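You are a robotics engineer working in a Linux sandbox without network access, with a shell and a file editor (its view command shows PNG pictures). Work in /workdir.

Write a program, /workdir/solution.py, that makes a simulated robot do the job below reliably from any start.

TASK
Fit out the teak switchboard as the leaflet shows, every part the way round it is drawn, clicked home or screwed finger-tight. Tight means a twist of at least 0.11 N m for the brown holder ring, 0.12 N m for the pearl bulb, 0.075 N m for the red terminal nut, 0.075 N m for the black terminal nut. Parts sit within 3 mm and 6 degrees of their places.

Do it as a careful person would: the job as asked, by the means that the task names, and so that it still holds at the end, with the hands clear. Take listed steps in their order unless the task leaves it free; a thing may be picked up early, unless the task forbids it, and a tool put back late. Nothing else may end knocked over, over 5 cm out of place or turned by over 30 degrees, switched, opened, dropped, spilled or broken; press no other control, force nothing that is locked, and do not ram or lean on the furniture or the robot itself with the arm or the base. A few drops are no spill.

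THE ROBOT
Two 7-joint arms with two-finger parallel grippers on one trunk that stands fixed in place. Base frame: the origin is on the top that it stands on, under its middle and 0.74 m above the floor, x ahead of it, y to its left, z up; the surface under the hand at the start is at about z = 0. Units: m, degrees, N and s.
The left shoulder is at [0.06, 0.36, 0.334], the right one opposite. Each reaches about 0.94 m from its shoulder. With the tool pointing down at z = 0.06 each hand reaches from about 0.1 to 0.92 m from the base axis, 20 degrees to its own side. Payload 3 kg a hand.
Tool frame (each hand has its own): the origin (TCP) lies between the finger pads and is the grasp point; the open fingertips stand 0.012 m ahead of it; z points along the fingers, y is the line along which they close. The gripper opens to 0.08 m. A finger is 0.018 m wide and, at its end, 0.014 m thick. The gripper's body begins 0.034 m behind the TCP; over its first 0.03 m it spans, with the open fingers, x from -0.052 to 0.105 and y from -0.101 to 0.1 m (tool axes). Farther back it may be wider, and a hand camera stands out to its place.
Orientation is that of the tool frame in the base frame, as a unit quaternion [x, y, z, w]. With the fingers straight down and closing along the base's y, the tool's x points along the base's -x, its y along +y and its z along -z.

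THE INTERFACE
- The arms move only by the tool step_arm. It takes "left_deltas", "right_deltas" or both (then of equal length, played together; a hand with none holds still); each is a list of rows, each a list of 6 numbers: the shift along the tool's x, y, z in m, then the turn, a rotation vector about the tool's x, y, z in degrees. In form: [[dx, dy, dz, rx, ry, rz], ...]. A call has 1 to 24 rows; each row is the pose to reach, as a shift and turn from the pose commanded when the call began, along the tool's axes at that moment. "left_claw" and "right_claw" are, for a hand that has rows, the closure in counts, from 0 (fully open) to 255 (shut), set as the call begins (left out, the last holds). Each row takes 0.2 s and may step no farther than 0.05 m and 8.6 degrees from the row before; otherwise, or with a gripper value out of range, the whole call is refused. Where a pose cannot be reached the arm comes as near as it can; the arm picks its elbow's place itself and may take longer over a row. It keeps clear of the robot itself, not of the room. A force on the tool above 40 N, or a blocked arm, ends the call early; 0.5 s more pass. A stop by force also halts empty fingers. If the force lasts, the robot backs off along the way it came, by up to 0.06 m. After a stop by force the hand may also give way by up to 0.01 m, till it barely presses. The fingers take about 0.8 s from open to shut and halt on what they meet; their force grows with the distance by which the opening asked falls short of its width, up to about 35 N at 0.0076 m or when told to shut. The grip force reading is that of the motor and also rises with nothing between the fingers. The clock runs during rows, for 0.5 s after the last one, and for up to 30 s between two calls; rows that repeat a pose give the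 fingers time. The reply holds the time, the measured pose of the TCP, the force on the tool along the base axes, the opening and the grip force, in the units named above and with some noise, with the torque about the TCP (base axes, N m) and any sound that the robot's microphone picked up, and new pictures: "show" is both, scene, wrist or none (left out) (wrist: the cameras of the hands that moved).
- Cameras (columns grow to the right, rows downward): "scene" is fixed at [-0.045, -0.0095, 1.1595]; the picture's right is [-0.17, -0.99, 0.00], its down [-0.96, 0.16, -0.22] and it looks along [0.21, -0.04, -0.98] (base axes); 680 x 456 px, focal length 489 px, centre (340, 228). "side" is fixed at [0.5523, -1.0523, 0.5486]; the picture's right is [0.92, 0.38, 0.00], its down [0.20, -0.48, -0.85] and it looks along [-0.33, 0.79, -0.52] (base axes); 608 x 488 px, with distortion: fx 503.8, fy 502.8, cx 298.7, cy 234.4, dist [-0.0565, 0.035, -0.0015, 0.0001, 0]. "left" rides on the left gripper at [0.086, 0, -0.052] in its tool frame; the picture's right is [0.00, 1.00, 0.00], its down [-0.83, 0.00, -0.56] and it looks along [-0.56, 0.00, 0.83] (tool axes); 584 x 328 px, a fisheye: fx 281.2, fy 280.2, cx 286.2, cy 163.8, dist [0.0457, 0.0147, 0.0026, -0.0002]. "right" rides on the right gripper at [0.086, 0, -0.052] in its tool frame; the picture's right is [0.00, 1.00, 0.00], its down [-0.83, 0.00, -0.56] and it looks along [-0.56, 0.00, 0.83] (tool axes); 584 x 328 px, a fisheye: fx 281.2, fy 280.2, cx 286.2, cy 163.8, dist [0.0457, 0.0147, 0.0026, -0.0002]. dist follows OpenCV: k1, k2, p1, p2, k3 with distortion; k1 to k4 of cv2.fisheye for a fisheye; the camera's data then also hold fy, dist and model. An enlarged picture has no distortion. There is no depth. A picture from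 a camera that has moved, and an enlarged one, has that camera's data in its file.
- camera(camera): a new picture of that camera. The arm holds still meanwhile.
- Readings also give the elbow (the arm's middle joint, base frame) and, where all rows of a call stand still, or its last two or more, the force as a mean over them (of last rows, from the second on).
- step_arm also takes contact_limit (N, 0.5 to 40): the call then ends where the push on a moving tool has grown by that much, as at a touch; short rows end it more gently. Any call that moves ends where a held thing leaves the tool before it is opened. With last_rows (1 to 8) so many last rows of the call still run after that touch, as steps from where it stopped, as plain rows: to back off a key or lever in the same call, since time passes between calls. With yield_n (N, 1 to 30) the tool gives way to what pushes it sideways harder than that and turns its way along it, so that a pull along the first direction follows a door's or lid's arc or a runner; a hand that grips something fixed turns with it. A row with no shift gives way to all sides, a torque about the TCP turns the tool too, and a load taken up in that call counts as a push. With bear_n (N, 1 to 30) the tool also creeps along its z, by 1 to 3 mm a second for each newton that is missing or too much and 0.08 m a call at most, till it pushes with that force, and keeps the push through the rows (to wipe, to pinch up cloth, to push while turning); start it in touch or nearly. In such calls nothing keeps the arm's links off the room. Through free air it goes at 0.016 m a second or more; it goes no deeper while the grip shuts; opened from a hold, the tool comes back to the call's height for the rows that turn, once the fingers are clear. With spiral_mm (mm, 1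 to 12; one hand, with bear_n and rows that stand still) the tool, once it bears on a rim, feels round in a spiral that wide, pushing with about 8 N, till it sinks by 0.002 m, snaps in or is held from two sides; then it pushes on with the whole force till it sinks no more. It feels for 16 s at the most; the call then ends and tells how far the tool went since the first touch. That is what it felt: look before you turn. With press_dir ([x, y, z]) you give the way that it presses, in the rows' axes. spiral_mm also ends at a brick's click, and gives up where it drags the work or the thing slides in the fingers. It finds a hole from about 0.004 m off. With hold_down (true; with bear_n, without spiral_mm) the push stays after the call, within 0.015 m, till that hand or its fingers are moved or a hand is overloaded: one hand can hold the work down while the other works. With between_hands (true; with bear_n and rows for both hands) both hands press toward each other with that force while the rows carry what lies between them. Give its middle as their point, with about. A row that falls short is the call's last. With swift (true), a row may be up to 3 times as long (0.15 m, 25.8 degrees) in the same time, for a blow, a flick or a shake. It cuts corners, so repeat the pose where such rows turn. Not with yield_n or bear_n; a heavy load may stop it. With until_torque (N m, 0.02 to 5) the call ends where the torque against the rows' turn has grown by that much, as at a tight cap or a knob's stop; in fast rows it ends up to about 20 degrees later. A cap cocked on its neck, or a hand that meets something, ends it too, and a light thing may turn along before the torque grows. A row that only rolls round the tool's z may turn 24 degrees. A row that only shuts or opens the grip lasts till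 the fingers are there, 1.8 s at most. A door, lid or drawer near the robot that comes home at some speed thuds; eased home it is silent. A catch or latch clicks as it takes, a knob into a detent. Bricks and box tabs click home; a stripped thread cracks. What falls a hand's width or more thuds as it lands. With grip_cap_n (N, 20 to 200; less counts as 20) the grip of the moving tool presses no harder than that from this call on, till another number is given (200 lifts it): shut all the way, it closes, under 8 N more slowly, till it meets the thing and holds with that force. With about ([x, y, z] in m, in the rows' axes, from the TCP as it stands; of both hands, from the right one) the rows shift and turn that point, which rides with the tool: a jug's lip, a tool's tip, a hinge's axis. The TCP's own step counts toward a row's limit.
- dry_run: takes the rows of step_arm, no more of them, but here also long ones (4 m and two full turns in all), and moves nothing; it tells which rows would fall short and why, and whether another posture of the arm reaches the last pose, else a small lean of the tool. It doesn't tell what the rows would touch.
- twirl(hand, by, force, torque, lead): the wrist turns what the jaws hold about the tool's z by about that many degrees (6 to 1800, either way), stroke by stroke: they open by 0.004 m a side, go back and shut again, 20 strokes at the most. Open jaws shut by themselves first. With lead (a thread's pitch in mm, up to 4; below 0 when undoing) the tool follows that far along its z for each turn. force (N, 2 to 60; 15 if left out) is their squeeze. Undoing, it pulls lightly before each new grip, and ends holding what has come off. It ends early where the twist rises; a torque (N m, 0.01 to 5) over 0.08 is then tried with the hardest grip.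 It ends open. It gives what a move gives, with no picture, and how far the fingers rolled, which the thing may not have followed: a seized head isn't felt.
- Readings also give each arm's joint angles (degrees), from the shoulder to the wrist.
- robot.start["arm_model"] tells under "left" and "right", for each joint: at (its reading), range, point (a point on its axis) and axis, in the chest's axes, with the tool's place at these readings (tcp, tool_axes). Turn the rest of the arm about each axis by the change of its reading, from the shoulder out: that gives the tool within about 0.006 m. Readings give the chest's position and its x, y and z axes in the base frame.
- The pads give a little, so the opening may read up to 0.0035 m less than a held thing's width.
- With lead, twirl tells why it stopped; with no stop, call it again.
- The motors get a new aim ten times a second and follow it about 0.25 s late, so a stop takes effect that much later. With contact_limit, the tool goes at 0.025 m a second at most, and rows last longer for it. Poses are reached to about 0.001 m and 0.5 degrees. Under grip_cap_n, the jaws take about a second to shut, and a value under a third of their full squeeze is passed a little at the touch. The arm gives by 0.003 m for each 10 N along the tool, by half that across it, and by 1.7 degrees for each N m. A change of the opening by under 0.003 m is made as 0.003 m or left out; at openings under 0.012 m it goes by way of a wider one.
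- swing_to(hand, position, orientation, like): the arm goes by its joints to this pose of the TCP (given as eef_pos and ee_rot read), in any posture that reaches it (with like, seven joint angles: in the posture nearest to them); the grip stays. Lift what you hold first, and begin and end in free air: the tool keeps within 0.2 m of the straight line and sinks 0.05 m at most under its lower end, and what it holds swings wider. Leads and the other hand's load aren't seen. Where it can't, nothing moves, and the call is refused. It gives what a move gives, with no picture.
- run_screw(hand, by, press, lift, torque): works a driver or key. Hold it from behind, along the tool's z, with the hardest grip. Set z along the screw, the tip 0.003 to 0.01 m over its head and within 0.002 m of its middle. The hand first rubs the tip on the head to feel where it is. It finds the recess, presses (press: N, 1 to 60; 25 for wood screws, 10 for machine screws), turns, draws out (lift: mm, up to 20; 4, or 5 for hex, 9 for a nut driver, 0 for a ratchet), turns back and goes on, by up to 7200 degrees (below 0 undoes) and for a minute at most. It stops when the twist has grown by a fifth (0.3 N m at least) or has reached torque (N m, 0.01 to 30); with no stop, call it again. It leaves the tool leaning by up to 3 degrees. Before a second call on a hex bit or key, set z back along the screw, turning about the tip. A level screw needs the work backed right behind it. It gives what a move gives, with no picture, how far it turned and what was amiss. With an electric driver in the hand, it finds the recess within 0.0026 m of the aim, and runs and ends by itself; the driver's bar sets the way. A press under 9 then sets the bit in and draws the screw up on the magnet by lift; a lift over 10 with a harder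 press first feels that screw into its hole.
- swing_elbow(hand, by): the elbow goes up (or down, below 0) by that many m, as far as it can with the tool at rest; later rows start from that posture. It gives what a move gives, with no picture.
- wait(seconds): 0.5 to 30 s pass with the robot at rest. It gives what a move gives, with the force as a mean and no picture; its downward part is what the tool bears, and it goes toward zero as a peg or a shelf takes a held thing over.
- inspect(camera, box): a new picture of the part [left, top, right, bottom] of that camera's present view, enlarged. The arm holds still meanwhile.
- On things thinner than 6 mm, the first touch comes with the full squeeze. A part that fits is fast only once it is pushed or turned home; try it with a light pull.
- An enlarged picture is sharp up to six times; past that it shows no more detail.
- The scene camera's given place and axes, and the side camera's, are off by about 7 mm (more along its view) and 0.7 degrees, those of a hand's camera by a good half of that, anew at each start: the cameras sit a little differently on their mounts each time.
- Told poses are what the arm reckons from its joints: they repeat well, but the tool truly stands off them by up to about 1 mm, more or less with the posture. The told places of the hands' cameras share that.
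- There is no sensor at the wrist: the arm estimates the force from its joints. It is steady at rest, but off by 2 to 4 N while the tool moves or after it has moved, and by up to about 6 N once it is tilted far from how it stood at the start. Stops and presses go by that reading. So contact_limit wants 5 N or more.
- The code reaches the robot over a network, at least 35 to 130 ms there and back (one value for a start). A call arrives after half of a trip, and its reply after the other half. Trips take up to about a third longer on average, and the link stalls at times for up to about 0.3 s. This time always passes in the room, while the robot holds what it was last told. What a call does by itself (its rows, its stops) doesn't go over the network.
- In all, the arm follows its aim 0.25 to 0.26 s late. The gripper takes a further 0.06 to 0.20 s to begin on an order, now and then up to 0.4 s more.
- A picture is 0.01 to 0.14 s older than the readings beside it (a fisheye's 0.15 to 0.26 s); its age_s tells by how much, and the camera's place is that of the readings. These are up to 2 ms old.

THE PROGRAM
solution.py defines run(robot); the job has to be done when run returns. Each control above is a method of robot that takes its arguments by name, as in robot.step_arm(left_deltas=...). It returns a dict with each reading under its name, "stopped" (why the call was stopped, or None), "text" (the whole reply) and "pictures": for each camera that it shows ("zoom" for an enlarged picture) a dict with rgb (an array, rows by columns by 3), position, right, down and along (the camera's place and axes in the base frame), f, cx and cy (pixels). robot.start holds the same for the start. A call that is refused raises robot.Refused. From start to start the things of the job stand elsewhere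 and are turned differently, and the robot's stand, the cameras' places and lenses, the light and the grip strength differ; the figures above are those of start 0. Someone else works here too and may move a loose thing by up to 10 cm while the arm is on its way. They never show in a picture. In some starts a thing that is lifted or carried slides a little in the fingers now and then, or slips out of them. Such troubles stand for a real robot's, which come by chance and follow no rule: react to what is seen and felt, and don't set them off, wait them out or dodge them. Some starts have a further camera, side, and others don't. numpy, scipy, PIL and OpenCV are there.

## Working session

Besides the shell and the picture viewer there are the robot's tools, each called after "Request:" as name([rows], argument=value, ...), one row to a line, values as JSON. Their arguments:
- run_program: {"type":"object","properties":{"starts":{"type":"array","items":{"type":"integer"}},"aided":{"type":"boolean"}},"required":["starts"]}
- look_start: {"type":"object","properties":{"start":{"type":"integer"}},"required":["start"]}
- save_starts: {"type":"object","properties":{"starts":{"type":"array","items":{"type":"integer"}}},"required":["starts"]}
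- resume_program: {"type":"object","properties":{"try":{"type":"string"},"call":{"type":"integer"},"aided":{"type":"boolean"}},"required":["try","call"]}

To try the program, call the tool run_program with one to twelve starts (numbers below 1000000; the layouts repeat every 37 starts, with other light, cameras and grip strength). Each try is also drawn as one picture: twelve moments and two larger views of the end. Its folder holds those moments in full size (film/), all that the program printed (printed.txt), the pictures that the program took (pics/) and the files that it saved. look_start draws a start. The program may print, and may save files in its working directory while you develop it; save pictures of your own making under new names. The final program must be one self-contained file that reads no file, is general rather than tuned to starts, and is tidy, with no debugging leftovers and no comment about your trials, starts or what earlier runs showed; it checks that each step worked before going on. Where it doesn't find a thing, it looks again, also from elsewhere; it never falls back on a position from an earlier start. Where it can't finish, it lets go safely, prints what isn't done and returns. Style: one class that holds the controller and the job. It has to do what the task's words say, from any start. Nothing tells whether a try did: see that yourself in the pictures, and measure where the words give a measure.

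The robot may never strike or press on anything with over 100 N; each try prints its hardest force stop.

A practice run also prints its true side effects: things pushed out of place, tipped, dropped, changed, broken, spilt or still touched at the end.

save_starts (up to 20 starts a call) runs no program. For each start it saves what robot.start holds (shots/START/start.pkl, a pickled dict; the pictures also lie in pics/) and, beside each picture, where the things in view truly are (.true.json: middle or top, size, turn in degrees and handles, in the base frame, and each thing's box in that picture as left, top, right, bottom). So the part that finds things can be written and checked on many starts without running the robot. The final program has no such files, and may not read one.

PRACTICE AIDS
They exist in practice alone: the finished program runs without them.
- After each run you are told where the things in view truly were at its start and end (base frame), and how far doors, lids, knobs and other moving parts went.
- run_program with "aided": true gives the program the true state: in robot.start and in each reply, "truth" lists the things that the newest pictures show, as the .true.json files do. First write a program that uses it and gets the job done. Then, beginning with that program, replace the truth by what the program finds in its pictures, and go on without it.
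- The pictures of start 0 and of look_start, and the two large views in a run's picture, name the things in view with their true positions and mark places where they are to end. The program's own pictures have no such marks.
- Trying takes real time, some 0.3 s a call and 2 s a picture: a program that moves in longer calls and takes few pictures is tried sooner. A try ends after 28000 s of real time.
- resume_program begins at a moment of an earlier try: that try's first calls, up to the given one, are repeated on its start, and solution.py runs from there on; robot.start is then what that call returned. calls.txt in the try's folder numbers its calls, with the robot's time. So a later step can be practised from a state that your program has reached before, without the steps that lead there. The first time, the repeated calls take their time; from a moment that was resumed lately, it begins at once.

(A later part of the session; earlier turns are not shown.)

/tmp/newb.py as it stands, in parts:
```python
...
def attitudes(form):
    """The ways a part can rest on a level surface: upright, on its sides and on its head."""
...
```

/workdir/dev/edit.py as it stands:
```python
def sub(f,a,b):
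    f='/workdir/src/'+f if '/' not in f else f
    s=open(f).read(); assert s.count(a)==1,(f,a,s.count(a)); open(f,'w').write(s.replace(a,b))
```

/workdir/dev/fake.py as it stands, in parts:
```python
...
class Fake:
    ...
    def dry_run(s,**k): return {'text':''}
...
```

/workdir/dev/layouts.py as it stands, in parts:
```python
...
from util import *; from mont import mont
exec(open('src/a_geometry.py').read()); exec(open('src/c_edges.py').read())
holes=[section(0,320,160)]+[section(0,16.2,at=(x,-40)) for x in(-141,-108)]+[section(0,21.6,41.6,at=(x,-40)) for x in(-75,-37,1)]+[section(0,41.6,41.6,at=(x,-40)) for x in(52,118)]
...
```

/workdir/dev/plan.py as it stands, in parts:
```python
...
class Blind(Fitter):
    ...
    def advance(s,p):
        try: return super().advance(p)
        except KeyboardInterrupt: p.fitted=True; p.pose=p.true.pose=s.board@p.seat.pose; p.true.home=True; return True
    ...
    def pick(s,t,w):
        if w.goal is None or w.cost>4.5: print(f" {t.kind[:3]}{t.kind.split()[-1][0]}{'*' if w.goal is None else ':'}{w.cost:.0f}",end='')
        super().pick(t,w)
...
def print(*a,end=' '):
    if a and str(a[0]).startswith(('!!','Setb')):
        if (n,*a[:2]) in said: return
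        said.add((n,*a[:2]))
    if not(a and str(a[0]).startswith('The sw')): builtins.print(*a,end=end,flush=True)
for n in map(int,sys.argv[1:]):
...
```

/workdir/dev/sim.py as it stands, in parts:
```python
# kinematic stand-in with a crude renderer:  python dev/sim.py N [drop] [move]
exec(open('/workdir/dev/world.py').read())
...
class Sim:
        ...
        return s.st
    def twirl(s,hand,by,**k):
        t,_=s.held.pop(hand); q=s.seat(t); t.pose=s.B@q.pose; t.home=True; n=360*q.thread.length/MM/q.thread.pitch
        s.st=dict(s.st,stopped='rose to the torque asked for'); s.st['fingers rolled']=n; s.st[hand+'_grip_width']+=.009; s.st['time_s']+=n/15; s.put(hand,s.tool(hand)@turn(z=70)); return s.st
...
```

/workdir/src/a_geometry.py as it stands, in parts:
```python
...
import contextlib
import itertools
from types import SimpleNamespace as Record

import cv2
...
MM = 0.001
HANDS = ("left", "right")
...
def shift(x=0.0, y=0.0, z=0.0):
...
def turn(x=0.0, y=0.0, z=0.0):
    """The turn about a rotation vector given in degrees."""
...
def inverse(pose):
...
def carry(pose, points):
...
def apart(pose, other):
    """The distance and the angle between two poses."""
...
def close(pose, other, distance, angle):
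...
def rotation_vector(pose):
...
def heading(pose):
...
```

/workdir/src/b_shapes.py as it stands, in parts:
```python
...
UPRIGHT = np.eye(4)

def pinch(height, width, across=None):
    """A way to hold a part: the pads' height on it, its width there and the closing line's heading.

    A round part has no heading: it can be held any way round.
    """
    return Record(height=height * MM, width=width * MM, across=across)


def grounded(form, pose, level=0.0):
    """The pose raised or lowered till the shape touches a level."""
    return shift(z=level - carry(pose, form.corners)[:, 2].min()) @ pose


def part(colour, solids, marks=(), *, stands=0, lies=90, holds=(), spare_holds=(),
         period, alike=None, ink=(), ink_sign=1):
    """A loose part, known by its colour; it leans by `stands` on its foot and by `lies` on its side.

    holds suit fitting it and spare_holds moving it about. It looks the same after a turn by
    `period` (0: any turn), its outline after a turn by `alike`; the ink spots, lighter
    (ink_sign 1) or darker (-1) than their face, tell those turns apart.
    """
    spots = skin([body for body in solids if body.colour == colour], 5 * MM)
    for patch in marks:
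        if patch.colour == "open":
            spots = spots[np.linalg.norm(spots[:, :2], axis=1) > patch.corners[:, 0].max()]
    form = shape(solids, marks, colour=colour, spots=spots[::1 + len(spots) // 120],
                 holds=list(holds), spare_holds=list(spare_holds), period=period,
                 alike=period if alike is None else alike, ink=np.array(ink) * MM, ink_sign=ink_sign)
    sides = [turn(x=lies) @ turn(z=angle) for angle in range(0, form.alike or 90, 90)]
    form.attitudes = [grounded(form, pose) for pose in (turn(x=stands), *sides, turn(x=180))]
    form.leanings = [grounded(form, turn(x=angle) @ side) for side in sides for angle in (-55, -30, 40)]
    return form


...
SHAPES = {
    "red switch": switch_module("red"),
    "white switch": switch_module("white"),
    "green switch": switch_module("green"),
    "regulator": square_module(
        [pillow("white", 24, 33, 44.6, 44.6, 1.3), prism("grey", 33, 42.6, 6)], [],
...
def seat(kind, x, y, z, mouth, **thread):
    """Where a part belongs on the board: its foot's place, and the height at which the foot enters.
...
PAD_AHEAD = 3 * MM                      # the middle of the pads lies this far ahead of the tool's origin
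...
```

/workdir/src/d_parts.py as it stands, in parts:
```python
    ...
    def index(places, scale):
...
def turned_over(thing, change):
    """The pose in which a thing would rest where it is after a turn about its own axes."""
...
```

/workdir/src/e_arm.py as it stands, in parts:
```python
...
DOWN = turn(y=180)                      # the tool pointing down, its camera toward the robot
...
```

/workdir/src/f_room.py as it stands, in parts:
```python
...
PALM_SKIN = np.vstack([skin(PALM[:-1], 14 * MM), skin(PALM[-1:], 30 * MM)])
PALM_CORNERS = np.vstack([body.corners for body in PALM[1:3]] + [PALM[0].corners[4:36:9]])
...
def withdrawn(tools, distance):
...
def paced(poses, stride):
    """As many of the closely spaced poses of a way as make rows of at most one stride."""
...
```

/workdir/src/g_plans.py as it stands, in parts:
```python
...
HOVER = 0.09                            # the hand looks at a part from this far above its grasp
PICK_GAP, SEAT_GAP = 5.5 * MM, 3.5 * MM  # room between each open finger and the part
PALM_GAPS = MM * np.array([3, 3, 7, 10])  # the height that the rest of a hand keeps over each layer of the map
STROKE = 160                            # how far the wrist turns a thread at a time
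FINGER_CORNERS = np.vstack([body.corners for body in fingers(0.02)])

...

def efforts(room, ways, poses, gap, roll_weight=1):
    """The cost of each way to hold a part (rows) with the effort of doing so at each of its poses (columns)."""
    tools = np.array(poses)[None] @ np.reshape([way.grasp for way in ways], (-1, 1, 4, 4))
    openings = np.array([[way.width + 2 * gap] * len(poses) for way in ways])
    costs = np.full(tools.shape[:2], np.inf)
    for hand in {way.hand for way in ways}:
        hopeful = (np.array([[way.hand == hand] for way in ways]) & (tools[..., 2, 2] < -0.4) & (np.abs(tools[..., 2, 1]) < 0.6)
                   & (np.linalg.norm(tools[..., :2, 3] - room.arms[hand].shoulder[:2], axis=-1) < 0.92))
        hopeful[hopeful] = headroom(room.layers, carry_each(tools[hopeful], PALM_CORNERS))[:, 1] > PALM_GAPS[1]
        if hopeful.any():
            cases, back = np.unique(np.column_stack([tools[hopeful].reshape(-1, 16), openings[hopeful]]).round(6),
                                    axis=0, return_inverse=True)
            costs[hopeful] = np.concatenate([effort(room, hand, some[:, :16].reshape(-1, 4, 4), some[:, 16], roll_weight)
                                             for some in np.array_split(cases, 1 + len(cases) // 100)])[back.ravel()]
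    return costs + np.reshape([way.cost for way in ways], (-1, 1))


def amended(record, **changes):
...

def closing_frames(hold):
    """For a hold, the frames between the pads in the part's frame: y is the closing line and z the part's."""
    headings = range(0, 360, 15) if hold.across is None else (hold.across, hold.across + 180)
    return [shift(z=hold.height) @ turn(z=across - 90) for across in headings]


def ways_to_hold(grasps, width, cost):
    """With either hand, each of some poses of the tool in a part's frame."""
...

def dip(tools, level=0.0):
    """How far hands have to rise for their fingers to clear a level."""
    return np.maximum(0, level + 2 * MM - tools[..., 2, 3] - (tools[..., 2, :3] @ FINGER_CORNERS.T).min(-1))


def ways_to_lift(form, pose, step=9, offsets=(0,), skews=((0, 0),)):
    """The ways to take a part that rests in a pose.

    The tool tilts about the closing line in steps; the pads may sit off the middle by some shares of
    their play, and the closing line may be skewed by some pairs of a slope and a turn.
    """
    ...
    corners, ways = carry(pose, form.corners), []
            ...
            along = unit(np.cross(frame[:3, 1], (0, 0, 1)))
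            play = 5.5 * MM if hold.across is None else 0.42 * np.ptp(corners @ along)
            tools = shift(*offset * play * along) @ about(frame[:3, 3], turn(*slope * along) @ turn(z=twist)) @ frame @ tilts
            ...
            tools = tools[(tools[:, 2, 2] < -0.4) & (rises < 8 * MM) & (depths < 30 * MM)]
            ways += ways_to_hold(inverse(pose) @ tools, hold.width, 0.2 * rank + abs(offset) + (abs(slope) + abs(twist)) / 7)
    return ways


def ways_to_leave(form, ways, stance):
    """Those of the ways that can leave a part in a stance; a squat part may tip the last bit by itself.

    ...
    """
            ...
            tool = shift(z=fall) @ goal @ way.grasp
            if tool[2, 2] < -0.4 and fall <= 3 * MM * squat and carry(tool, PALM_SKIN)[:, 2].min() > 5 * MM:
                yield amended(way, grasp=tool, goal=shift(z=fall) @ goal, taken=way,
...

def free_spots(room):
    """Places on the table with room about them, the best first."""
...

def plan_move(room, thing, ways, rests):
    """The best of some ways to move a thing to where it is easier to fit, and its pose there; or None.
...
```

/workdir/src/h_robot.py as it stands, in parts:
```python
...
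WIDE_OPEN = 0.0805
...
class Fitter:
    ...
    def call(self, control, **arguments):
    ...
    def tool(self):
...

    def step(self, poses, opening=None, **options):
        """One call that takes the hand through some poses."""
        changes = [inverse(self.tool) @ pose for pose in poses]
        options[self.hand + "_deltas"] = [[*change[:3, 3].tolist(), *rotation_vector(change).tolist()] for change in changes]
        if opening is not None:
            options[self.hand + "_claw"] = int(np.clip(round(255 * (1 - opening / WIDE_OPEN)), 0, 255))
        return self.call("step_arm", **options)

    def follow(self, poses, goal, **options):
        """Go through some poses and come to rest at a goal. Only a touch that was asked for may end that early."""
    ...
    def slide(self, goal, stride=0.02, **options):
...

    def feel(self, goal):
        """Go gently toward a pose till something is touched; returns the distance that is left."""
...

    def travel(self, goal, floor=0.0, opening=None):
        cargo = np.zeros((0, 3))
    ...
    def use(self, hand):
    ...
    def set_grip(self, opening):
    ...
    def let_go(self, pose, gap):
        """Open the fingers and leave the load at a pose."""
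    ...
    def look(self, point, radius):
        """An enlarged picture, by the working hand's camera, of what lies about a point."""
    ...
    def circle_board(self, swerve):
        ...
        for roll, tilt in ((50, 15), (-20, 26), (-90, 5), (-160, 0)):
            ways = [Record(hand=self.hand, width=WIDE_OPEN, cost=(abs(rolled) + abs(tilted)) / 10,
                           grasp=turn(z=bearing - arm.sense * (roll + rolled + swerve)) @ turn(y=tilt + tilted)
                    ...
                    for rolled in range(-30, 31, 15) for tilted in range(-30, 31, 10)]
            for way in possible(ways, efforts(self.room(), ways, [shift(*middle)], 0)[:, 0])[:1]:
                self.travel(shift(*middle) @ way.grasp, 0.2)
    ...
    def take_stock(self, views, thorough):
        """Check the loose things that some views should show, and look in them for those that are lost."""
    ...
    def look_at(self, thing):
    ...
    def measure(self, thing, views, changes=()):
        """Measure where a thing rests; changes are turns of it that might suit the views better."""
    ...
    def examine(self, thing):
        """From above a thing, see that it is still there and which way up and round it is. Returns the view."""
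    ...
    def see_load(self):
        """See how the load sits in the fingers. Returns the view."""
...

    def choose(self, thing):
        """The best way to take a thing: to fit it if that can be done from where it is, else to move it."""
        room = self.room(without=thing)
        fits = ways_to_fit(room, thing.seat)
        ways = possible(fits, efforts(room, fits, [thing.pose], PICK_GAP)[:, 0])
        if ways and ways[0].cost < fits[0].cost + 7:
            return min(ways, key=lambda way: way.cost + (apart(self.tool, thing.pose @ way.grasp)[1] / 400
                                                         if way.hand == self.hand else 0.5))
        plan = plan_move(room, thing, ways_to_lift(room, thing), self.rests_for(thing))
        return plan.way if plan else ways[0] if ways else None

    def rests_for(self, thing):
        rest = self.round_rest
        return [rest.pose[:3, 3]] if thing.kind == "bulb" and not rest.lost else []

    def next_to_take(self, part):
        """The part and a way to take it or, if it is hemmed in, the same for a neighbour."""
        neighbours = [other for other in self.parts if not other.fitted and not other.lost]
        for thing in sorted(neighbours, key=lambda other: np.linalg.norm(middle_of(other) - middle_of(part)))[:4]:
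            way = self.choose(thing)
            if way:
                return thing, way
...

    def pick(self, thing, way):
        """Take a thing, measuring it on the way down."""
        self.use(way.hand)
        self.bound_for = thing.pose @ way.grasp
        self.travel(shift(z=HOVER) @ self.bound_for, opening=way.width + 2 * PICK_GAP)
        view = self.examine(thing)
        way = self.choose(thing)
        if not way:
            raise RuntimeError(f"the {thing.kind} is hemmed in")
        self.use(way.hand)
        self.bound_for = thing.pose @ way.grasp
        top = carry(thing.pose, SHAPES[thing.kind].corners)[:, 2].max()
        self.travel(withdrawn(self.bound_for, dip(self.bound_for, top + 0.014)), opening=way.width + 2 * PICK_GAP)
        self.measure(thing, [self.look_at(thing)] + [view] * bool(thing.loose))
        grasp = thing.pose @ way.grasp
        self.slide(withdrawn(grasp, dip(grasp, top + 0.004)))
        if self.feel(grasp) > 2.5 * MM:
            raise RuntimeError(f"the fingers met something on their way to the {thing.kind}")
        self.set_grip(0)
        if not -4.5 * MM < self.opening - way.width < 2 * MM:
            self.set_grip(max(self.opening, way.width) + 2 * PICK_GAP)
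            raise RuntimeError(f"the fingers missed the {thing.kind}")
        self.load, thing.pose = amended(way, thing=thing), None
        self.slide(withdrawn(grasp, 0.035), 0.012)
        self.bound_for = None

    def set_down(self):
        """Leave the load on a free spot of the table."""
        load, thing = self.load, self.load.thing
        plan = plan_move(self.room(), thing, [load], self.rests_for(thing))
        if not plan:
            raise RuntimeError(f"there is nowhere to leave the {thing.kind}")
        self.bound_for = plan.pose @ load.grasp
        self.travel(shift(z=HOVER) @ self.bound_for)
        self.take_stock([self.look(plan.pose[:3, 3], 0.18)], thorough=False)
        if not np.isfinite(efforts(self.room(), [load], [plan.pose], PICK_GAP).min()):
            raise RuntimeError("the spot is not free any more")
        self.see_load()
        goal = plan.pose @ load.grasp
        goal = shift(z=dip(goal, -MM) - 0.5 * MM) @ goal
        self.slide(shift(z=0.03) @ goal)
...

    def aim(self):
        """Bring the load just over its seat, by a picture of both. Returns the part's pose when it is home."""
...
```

```bash
cd /workdir; export OMP_NUM_THREADS=1 OPENBLAS_NUM_THREADS=1; python - <<'E'
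exec(open('dev/edit.py').read())
def cut(f,a,b,new):
    s=open('src/'+f).read(); i=s.index(a); j=s.index(b,i) if b else len(s); open('src/'+f,'w').write(s[:i]+new+s[j:])
open('dev/edit.py','a').write('''def cut(f,a,b,new):
    f='/workdir/src/'+f if '/' not in f else f
    s=open(f).read(); i=s.index(a); j=s.index(b,i) if b else len(s); open(f,'w').write(s[:i]+new+s[j:])
''')
f='b_shapes.py'
cut(f,'def pinch(','def grounded','''def pinch(height, width, across=None):
    """A hold on a part: the pads' height on it, its width there and the closing line's heading.

    A round part has no heading: it can be held any way round. Each frame has the closing line for its y axis.
    """
    headings = range(0, 360, 15) if across is None else (across, across + 180)
    return Record(frames=np.array([shift(z=height * MM) @ turn(z=angle - 90) for angle in headings]),
                  width=width * MM, flat=across is not None)


def endwise(corners):
    """The hold between the foot and the top of a part that lies on its side."""
    bottom, top = corners[:, 2].min(), corners[:, 2].max()
    middle = shift(*corners[corners[:, 2] == bottom, :2].mean(0), (bottom + top) / 2)
    return Record(frames=np.array([middle @ turn(x=90), middle @ turn(x=-90)]), width=top - bottom, flat=False)


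''')
sub(f,"    sides = [","    form.spare_holds.append(endwise(form.corners))\n    sides = [")
f='g_plans.py'
sub(f,"def efforts(room, ways, poses, gap, roll_weight=1):","def efforts(room, ways, poses, roll_weight=1):")
sub(f,"way.width + 2 * gap]","way.opening]")
cut(f,'def closing_frames','def dip(','''def ways_to_hold(grasps, width, gap, cost):
    """With either hand, each of some poses of the tool in a part's frame."""
    return [Record(hand=hand, grasp=grasp, width=width, opening=width + 2 * gap, cost=cost, goal=None)
            for grasp in grasps for hand in HANDS]


def ranked(ways):
    return sorted((way for way in ways if np.isfinite(way.cost)), key=lambda way: way.cost)


def possible(room, ways, pose):
    """Those of the ways that can take a part in a pose, the cheapest first; strain is their cost so far."""
    costs = efforts(room, ways, [pose]).ravel()
    return ranked(amended(way, cost=cost, strain=cost) for way, cost in zip(ways, costs) if cost < np.inf)


def ways_to_fit(room, seat):
    """The ways to hold a part that take it to its seat; each one's goal is the part's pose on the board."""
    form = SHAPES[seat.kind]
    ways = [way for hold in form.holds
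            for way in ways_to_hold(hold.frames @ DOWN @ shift(z=-PAD_AHEAD), hold.width, SEAT_GAP, 0)]
    goals = np.array([seat.pose @ turn(z=angle) for angle in range(0, 360, form.period or 15)])
    poses = shift(z=1.5 * MM) @ room.board @ goals
    costs = efforts(room, ways, poses)
    if seat.thread:
        costs += efforts(room, ways, poses @ turn(z=-STROKE / 2), roll_weight=30) / 2
    ways = ranked(amended(way, goal=goals[row.argmin()], cost=row.min()) for way, row in zip(ways, costs))
    return [amended(way, opening=way.width + 2 * PICK_GAP, cost=way.cost - ways[0].cost) for way in ways]


''')
sub(f,"step=9, offsets=(0,), skews=((0, 0),)):","gap, step, offsets, skews):")
sub(f,"hold.width, 0.2 * rank + abs(offset) + (abs(slope) + abs(twist)) / 7)","hold.width, gap,\n                                 0.2 * rank + abs(offset) + (abs(slope) + abs(twist)) / 7)")
sub(f,"FINGER_CORNERS =","""# Ever finer searches for a way to lift a part: the fingers' gap, the step of the tilt, the offsets and the skews.
SEARCHES = ((PICK_GAP, 9, (0,), ((0, 0),)),
            (SEAT_GAP, 3, (-1, -0.5, 0, 0.5, 1), ((0, 0),)),
            (SEAT_GAP, 3, (-1, 0, 1), tuple(itertools.product((-8, 0, 8), (-7, 0, 7)))))
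FINGER_CORNERS =""")
sub(f,"carry(tool, PALM_SKIN)[:, 2].min() > 5 * MM","carry(tool, PALM_CORNERS)[:, 2].min() > PALM_GAPS[1]")
sub(f,"fall <= 3 * MM * squat and","fall < (3 if squat else 0.5) * MM and")
cut(f,'def plan_move(',None,'''def ways_to_move(room, thing, ways, rests):
    """Those of the ways that move a thing to where it is easier to fit, the best first, each with its place there.

    It is stood on its foot if that goes well, else laid so that it can be stood up next.
    """
    form, moves = SHAPES[thing.kind], []
    stand, spots = form.attitudes[0], [*rests, *free_spots(room)]
    for stance in form.attitudes:
        leaves = {}
        for way in ranked(itertools.islice(ways_to_leave(form, ways, stance), 150)):
            leaves.setdefault((way.hand, round(way.grasp[2, 0], 1)), []).append(way)
        if not leaves or (moves and moves[0].cost < 8):
            continue
        nexts = ways_to_fit(room, thing.seat) if stance is stand else [
            amended(way.taken, cost=way.cost + 3)
            for way in ways_to_leave(form, ways_to_lift(form, stance, *SEARCHES[0]), stand)]
        firsts = [amended(alike[0], cost=0) for alike in leaves.values()]
        places, costs = [], []
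        for rank, spot in enumerate(spots):
            turned = np.array([shift(*spot) @ turn(z=angle) for angle in range(0, 360, 30)])
            onward = efforts(room, nexts, turned @ stance).min(0, initial=100)
            costs.append(efforts(room, firsts, turned) + onward + 0.1 * rank - 4 * (rank < len(rests)))
            places.extend(turned)
            if sum(cost.min() < 100 for cost in costs) > 4:
                break
        moves = ranked(moves + [amended(way.taken, cost=way.cost + row.min(), place=places[row.argmin()] @ way.goal)
                                for alike, row in zip(leaves.values(), np.hstack(costs)) for way in alike])
    return moves
''')
f='h_robot.py'
sub(f,'''    def step(self, poses, opening=None, **options):
        """One call that takes the hand through some poses."""
        changes = [inverse(self.tool) @ pose for pose in poses]
        options[self.hand + "_deltas"] = [[*change[:3, 3].tolist(), *rotation_vector(change).tolist()] for change in changes]
''','''    def rows(self, poses):
        changes = inverse(self.tool) @ np.array(poses)
        return {self.hand + "_deltas": [[*change[:3, 3].tolist(), *rotation_vector(change).tolist()] for change in changes]}

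    def shortfall(self, hand, goal):
        """How far the robot's own body would keep a hand from a pose close by; 0 for poses elsewhere."""
        if hand != self.hand or goal[0, 3] > 0.3 or not close(self.tool, goal, 0.15, 60):
            return 0.0
        text = self.call("dry_run", **self.rows([withdrawn(goal, 0.04), goal]))["text"]
        return max((float(length) + MM * float(angle) + MM
                    for length, angle in re.findall(r"short by ([\\d.]+) m and ([\\d.]+)", text)), default=0.0)

    def step(self, poses, opening=None, **options):
        """One call that takes the hand through some poses."""
''')
sub(f,'return self.call("step_arm", **options)','return self.call("step_arm", **self.rows(poses), **options)')
sub(f,"width=WIDE_OPEN, cost=","opening=WIDE_OPEN, cost=")
sub(f,"possible(ways, efforts(self.room(), ways, [shift(*middle)], 0)[:, 0])[:1]","possible(self.room(), ways, shift(*middle))[:1]")
cut(f,'    def choose(','    def rests_for','''    def choose(self, thing):
        """The best way to take a thing, or None: to fit it if that goes well from where it is, else to move it."""
        room, choices = self.room(without=thing), []
        for search in (None, *SEARCHES):
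            if search:
                ways = possible(room, ways_to_lift(SHAPES[thing.kind], thing.pose, *search), thing.pose)
                ways = ways_to_move(room, thing, ways, self.rests_for(thing))
            else:
                ways = possible(room, ways_to_fit(room, thing.seat), thing.pose)
            for way in ways:
                way.cost += apart(self.tool, thing.pose @ way.grasp)[1] / 400 if way.hand == self.hand else 0.5
            for way in ranked(ways)[:25]:
                short = self.shortfall(way.hand, thing.pose @ way.grasp) / MM
                choices = ranked([*choices, amended(way, cost=way.cost + short, strain=way.strain + short)])
                if not short:
                    break
            if choices and choices[0].strain < 3.3:
                break
        return choices[0] if choices else None

''')
cut(f,'    def pick(','    def aim(','''    def pick(self, thing, way):
        """Take a thing, measuring it on the way down."""
        self.use(way.hand)
        self.bound_for = thing.pose @ way.grasp
        self.travel(withdrawn(self.bound_for, HOVER), opening=way.opening)
        first = self.examine(thing)
        way = self.choose(thing)
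        if not way:
            raise RuntimeError(f"the {thing.kind} is hemmed in")
        self.use(way.hand)
        self.bound_for = thing.pose @ way.grasp
        if not close(self.tool, withdrawn(self.bound_for, HOVER), 0.004, 3):
            self.travel(withdrawn(self.bound_for, HOVER))
        reach = 0.016 - carry(inverse(way.grasp), SHAPES[thing.kind].corners)[:, 2].min()
        self.slide(withdrawn(self.bound_for, reach + 0.012), opening=way.opening)
        second = self.look_at(thing)
        self.measure(thing, [second])
        if thing.loose or self.tool[2, 0] < -0.1:
            self.measure(thing, [first, second])
        grasp = thing.pose @ way.grasp
        if self.feel(grasp, by_way_of=withdrawn(grasp, reach)) > (4 if way.goal is None else 2.5) * MM:
            raise RuntimeError(f"the fingers met something on their way to the {thing.kind}")
        self.set_grip(0)
        if self.opening < 0.008 or (way.goal is not None and not -4.5 * MM < self.opening - way.width < 2 * MM):
            self.set_grip(way.opening)
            raise RuntimeError(f"the fingers missed the {thing.kind}")
        self.load, thing.pose = amended(way, thing=thing), None
        self.slide(withdrawn(grasp, 0.035), 0.012)
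        self.bound_for = None

    def set_down(self):
        """Leave the load on a free spot of the table."""
        load, thing = self.load, self.load.thing
        moves = ways_to_move(self.room(), thing, [amended(load, cost=0)], self.rests_for(thing))
        if not moves:
            raise RuntimeError(f"there is nowhere to leave the {thing.kind}")
        place = moves[0].place
        self.bound_for = place @ load.grasp
        self.travel(withdrawn(self.bound_for, HOVER))
        self.take_stock([self.look(place[:3, 3], 0.18)], thorough=False)
        if not possible(self.room(), [load], place):
            raise RuntimeError("the spot is not free any more")
        self.see_load()
        goal = place @ load.grasp
        goal = shift(z=dip(goal, -MM) - 0.5 * MM) @ goal
        self.slide(shift(z=0.035) @ goal)
        if self.feel(goal) > 5 * MM:
            raise RuntimeError(f"the {thing.kind} met something on its way down")
        self.let_go(grounded(SHAPES[thing.kind], place), PICK_GAP)
        thing.pose = turned_over(thing, UPRIGHT)
        self.slide(withdrawn(self.tool, 0.05), 0.012)
        self.bound_for = None

''')
cut(f,'    def feel(','    def travel(','''    def feel(self, goal, by_way_of=None):
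        """Go gently toward a pose till something is touched; returns the distance that is left."""
        corner = self.tool if by_way_of is None else by_way_of
        self.follow(paced(np.array([self.tool, corner, goal]), 3.5 * MM), goal, contact_limit=7)
        return apart(self.tool, goal)[0]

''')
sub('a_geometry.py','import itertools\n','import itertools\nimport re\n')
sub('dev/sim.py',"    def twirl(","    def dry_run(s,**k): return dict(text='',stopped=None)\n    def twirl(")
sub('dev/plan.py',"if w.goal is None or w.cost>4.5:","if t is not s.part: print(' [nb]',end='')\n        if w.goal is None or w.cost>3.5:")
sub('dev/plan.py',"        try: return","        s.part=p\n        try: return")
sub('dev/plan.py',"startswith('The sw')","startswith(('The sw','Not f'))")
E
(timeout 570 python dev/plan.py $(seq 0 18) > /tmp/p1.txt 2>&1 & timeout 570 python dev/plan.py $(seq 19 36) > /tmp/p2.txt 2>&1; wait); cat /tmp/p1.txt /tmp/p2.txt | cut -c1-330
```

```text
0: 44Traceback (most recent call last):
  File "/workdir/dev/plan.py", line 36, in <module>
    t=time.time(); S=Sim(n); print(f'\n{n}:'); Blind(S).run(); print(f" ({S.st['time_s']:.0f}s {time.time()-t:.0f})")
                                               ~~~~~~~~~~~~^^
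  File "/workdir/src/h_robot.py", line 538, in run
    self.persist(lambda attempt: self.advance(part), ATTEMPTS)
    ~~~~~~~~~~~~^^^^^^^^^^^^^^^^^^^^^^^^^^^^^^^^^^^^^^^^^^^^^^
  File "/workdir/src/h_robot.py", line 504, in persist
    if task(attempt):
       ~~~~^^^^^^^^^
  File "/workdir/src/h_robot.py", line 538, in <lambda>
    self.persist(lambda attempt: self.advance(part), ATTEMPTS)
                                 ~~~~~~~~~~~~^^^^^^
  File "/workdir/dev/plan.py", line 21, in advance
    try: return super().advance(p)
                ~~~~~~~~~~~~~~~^^^
  File "/workdir/src/h_robot.py", line 517, in advance
    self.pick(*self.next_to_take(part))
               ~~~~~~~~~~~~~~~~~^^^^^^
  File "/workdir/src/h_robot.py", line 364, in next_to_take
    way = self.choose(thing)
  File "/workdir/src/h_robot.py", line 341, in choose
    ways = possible(room, ways_to_lift(SHAPES[thing.kind], thing.pose, *search), thing.pose)
                          ~~~~~~~~~~~~^^^^^^^^^^^^^^^^^^^^^^^^^^^^^^^^^^^^^^^^^
  File "/workdir/src/g_plans.py", line 100, in ways_to_lift
    for frame, offset, (slope, twist) in itertools.product(pose @ closing_frames(hold), offsets, skews):
                                                                  ^^^^^^^^^^^^^^
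NameError: name 'closing_frames' is not defined

19: 44Traceback (most recent call last):
  File "/workdir/dev/plan.py", line 36, in <module>
    t=time.time(); S=Sim(n); print(f'\n{n}:'); Blind(S).run(); print(f" ({S.st['time_s']:.0f}s {time.time()-t:.0f})")
                                               ~~~~~~~~~~~~^^
  File "/workdir/src/h_robot.py", line 538, in run
    self.persist(lambda attempt: self.advance(part), ATTEMPTS)
    ~~~~~~~~~~~~^^^^^^^^^^^^^^^^^^^^^^^^^^^^^^^^^^^^^^^^^^^^^^
  File "/workdir/src/h_robot.py", line 504, in persist
    if task(attempt):
       ~~~~^^^^^^^^^
  File "/workdir/src/h_robot.py", line 538, in <lambda>
    self.persist(lambda attempt: self.advance(part), ATTEMPTS)
                                 ~~~~~~~~~~~~^^^^^^
  File "/workdir/dev/plan.py", line 21, in advance
    try: return super().advance(p)
                ~~~~~~~~~~~~~~~^^^
  File "/workdir/src/h_robot.py", line 517, in advance
    self.pick(*self.next_to_take(part))
               ~~~~~~~~~~~~~~~~~^^^^^^
  File "/workdir/src/h_robot.py", line 364, in next_to_take
    way = self.choose(thing)
  File "/workdir/src/h_robot.py", line 341, in choose
    ways = possible(room, ways_to_lift(SHAPES[thing.kind], thing.pose, *search), thing.pose)
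                          ~~~~~~~~~~~~^^^^^^^^^^^^^^^^^^^^^^^^^^^^^^^^^^^^^^^^^
  File "/workdir/src/g_plans.py", line 100, in ways_to_lift
    for frame, offset, (slope, twist) in itertools.product(pose @ closing_frames(hold), offsets, skews):
                                                                  ^^^^^^^^^^^^^^
NameError: name 'closing_frames' is not defined
```

```bash
cd /workdir; export OMP_NUM_THREADS=1 OPENBLAS_NUM_THREADS=1; python - <<'E'
exec(open('dev/edit.py').read())
f='g_plans.py'
sub(f,"closing_frames(hold)","hold.frames")
sub(f,"5.5 * MM if hold.across is None else 0.42 * np.ptp(corners @ along)","0.42 * np.ptp(corners @ along) if hold.flat else 5.5 * MM")
E
(timeout 570 python dev/plan.py $(seq 0 18) > /tmp/p1.txt 2>&1 & timeout 570 python dev/plan.py $(seq 19 36) > /tmp/p2.txt 2>&1; wait); cat /tmp/p1.txt /tmp/p2.txt | grep -v '^  ' | cut -c1-330
```

```text
0: 44 gres*3 regr*3 outo*2 bluc*2 test*5 knok*9 (1126s 34) 
1: 44 regr*2 outo*3 fusc*3 oral*3 blul*3 blan*3 test*4 (1060s 37) 
2: 44 whis*2 gres*2 regr*2 grec*4 test*6 test*3 (1057s 29) 
3: 44 reds*3 whis*4 regr*2 oral*2 blul*2 test*3 holr*3 bulb*2 (1134s 45) 
4: 44 gres*2 regr*4 fusc*3 redn*5 bluc*2 test*6 test*3 (1079s 34) 
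5: 44 blan*8 test*7 test*3Setback: the right hand has no free way.  knok*4 holr*4 bulb*-1 (1065s 46) 
6: 44 gres*4 regr*3 test*3 holr*2 (1007s 23) 
7: 44 whis*3 outo:4 fusc*7 test*7 test*3 knok*2 bulb*-2 (1053s 37) 
8: 44 whis*3 gres*3 fusc*6 grec*2 test*7 test*3 holr*2 (1075s 36) 
9: 44 reds*2 whis*2 gres*2 outo*5 test*6 test*3 holr*5 (1123s 36) 
10: 44 whis*4 outo*3 redn*4 blan*4 bluc*3 test*6 test*3Setback: the right hand has no free way. Stopped: no way to go on was found.  (858s 79) 
11: 44 reds*3 test*4 (936s 16) 
12: 44 outo*2 fusc*3 test*6 knok*5 (1028s 28) 
13: 44 reds*2 whis*5 gres*3 regr*2 outo*2 fusc*3 grec*3 test*3 knok*3 (1191s 44) 
14: 44 whis*3 regr*2 fusc*2 fusc*4 test*6 test*3 holr*2 (1088s 36) 
15: 44 regr*2 outo*4
19: 44 whis*3 blul*4 test*5 test*3 (985s 25) 
20: 44 outo*3 blul*2 redn*2 test*5 holr*2 (1040s 34) 
21: 44 reds*3 gres*2 regr*2 fusc*3 blul*2 grec*2 test*9 test*3 (1100s 41) 
22: 44 reds*4 whis*3 fusc*4 oral*2 blan*3 test*4 knok:4 (1072s 32) 
23: 44 reds*2 gres*2 regr*2 outo*2 fusc*2 fusc*3 grec*4Setback: the right hand has no free way.  bluc*2 test*6 test*4 knok*5 (1254s 63) 
24: 44 reds*3Setback: the right hand has no free way.  gres*3 outo*4 test*7 test*3 (1110s 37) 
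25: 44 gres*3 bluc*3 test*6 holr*2 (1074s 26) 
26: 44 reds*3 whis*4 gres*2 outo*3 fusc*2 test*7 test*4 knok*4 (1106s 40) 
27: 44 reds*2 gres*2 regr*2 fusc*3 test*7 test*3 holr*2 (1048s 31) 
28: 44 reds*4 whis*2 test*5 knok*2 holr*2 bulb*-2 (1099s 33) 
29: 44 regr*1 outo*4 blul*3 bluc*2 test*5 (1050s 29) 
30: 44 fusc*5 redn*2 bluc*2 test*6 test*3 knok*2 (1081s 30) 
31: 44 gres*3 outo*3 redn*6 bluc*3 test*5 test*3 (1049s 36) 
32: 44 reds*6 gres*3 fusc*5 test*8 test*3 knok*3 (1065s 34) 
33: 44 reds*3 gres*2 regr*2 bluc*3 test*5 knok*2 (1080s 32) 
34: 44 whis*2 gres*4 regr*1 outo*3 fusc*2 oral*2 redn*5 test*7 test*3 knok*6
```

```bash
cd /workdir; ls; cat build.sh; wc -l src/*; cat dev/harness.py
```

```text
__pycache__
build.sh
dev
mont.py
pics
runs
shots
solution.py
src
start0
v
#!/bin/sh
# build.sh [extra files]: src/*.py (+ dev harness) -> solution.py
cd /workdir; python - "$@" <<'P'
import glob,sys
open('solution.py','w').write('\n\n\n'.join(open(f).read().strip('\n') for f in sorted(glob.glob('src/*.py'))+sys.argv[1:])+'\n')
P
python -m py_compile solution.py && wc -l solution.py
  166 src/a_geometry.py
  208 src/b_shapes.py
  167 src/c_edges.py
   86 src/d_board.py
  218 src/d_parts.py
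   50 src/e_arm.py
  113 src/f_room.py
  170 src/g_plans.py
  548 src/h_robot.py
 1726 total
import os, sys, time, traceback, pickle, resource
np.set_printoptions(suppress=True, linewidth=200)
LIMIT = 3300
TRUE = {'red switch module':'red switch','white switch module':'white switch','green switch module':'green switch','speed regulator':'regulator','black regulator knob':'knob','three-pin outlet module':'outlet','yellow plug-in tester':'tester','porcelain fuse carrier':'fuse carrier','brown holder ring':'holder ring','pearl bulb':'bulb','red terminal nut':'red nut','black terminal nut':'black nut','grey test capacitor':'grey capacitor'}
def mm(v): return np.round(np.asarray(v) * 1e3, 1)
def spy(name, tell):
    plain = globals()[name]
    def spied(*a, **k):
        r = plain(*a, **k); tell(r, *a); return r
    globals()[name] = spied
spy('fit_held', lambda r, v, f, t, h: print('   held', mm((r[0] @ inverse(h))[:3, 3]), rotation_vector(r[0] @ inverse(h))[1].round(1), round(r[1], 2)))
spy('read_ink', lambda r, v, f, p: print('   ink', round(heading(inverse(p) @ r[0])), round(r[1], 2)))
spy('calibrate', lambda r, *a: print('   cal', mm(r[0][:3, 3]), heading(r[0]).round(2), mm(r[1][:3, 3]), round(r[2], 2)))
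spy('fit_pose', lambda r, v, f, p, *a: print('   board', mm((r[0] - p)[:2, 3]), round(r[1], 2)) if len(v) == 1 else 0)
spy('fit_resting', lambda r, v, f, p, re, lo: print('   rest', mm((r[0] - p)[:2, 3]), round(lean(r[0])), round(r[1], 2)) if re[-1] == 1 else 0)
class Logged(Fitter):
    def __init__(self, robot):
        super().__init__(robot); self.t0 = time.time(); self.truth = []; self.n = 0; self.pics = 0
    def say(self, *a): print(f"[{self.n} p{self.pics} {self.readings['time_s']:.0f}s]", *a)
    def call(self, control, **k):
        if time.time() - self.t0 > LIMIT or os.path.exists('/workdir/STOP'): raise SystemError('watchdog')
        self.n += 1; self.pics += control == 'inspect'; r = super().call(control, **k)
        if r.get('truth'): self.truth = r['truth']
        heard = [l for l in r['text'].split('\n') if 'heard' in l]
        if r['stopped'] or heard or control == 'twirl' or 'bear_n' in k:
            self.say('  ', control, 'bear' * ('bear_n' in k), (r['stopped'] or '').split('hand): ')[-1][:130].split('; the comm')[0], heard, r.get('fingers rolled', ''), mm(self.tool[:3, 3]), mm(self.opening))
        return r
    def error(self, thing, pose=None):
        p = carry(thing.pose if pose is None else pose, SHAPES[thing.kind].middle)
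        T = [t for t in self.truth if TRUE.get(t['name'], t['name']) == thing.kind]
        if not T: return ''
        t = min(T, key=lambda t: np.linalg.norm(t['centre'] - p))
        return f"err {mm(p - t['centre'])} yaw {wrap(heading(thing.pose if pose is None else pose) - t['yaw'], SHAPES[thing.kind].period or 1):.0f} tilt {t['tilt']}"
    def hunt(self, views, lost, thorough):
        t = time.process_time(); r = super().hunt(views, lost, thorough)
        if lost: self.say('hunt', f'{time.process_time() - t:.0f}s', *(f"{a.kind}:" + (f"{b.merit:.2f}@{np.int32(mm(middle_of(b)))}/{lean(b.pose):.0f}" if b else 'NONE') for a, b in zip(lost, r)))
        return r
    def measure(self, thing, *a):
        super().measure(thing, *a); self.say('  measured', self.error(thing))
    def pick(self, thing, way):
        self.say('PICK', thing.kind, way.hand, 'fit' if way.goal is not None else 'move', round(way.cost, 1), 'cpu', round(time.process_time()))
        super().pick(thing, way); self.say('  took', self.hand, mm(self.opening), 'lean', round(180 - lean(self.tool)), np.int32(self.readings[self.hand + '_joint angles']))
    def see_load(self):
        r = super().see_load(); self.say('  load', self.error(self.load.thing, self.tool @ inverse(self.load.grasp))); return r
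    def let_go(self, pose, gap):
        self.say('  let go', mm(pose[:3, 3]), 'off', mm((self.tool @ inverse(self.load.grasp) - pose)[:3, 3]), np.int32(self.readings[self.hand + '_joint angles'])); super().let_go(pose, gap)
def run(robot):
    out = sys.stdout; sys.stdout = open('log.txt', 'w', buffering=1); F = Logged(robot)
    try: F.run()
    except Exception: traceback.print_exc(file=sys.stdout)
    finally:
        print('real', round(time.time() - F.t0), 'cpu', round(time.process_time()), 'MB', resource.getrusage(0).ru_maxrss // 1024); sys.stdout = out
        print('left', [p.kind for p in F.parts if not p.fitted])
```

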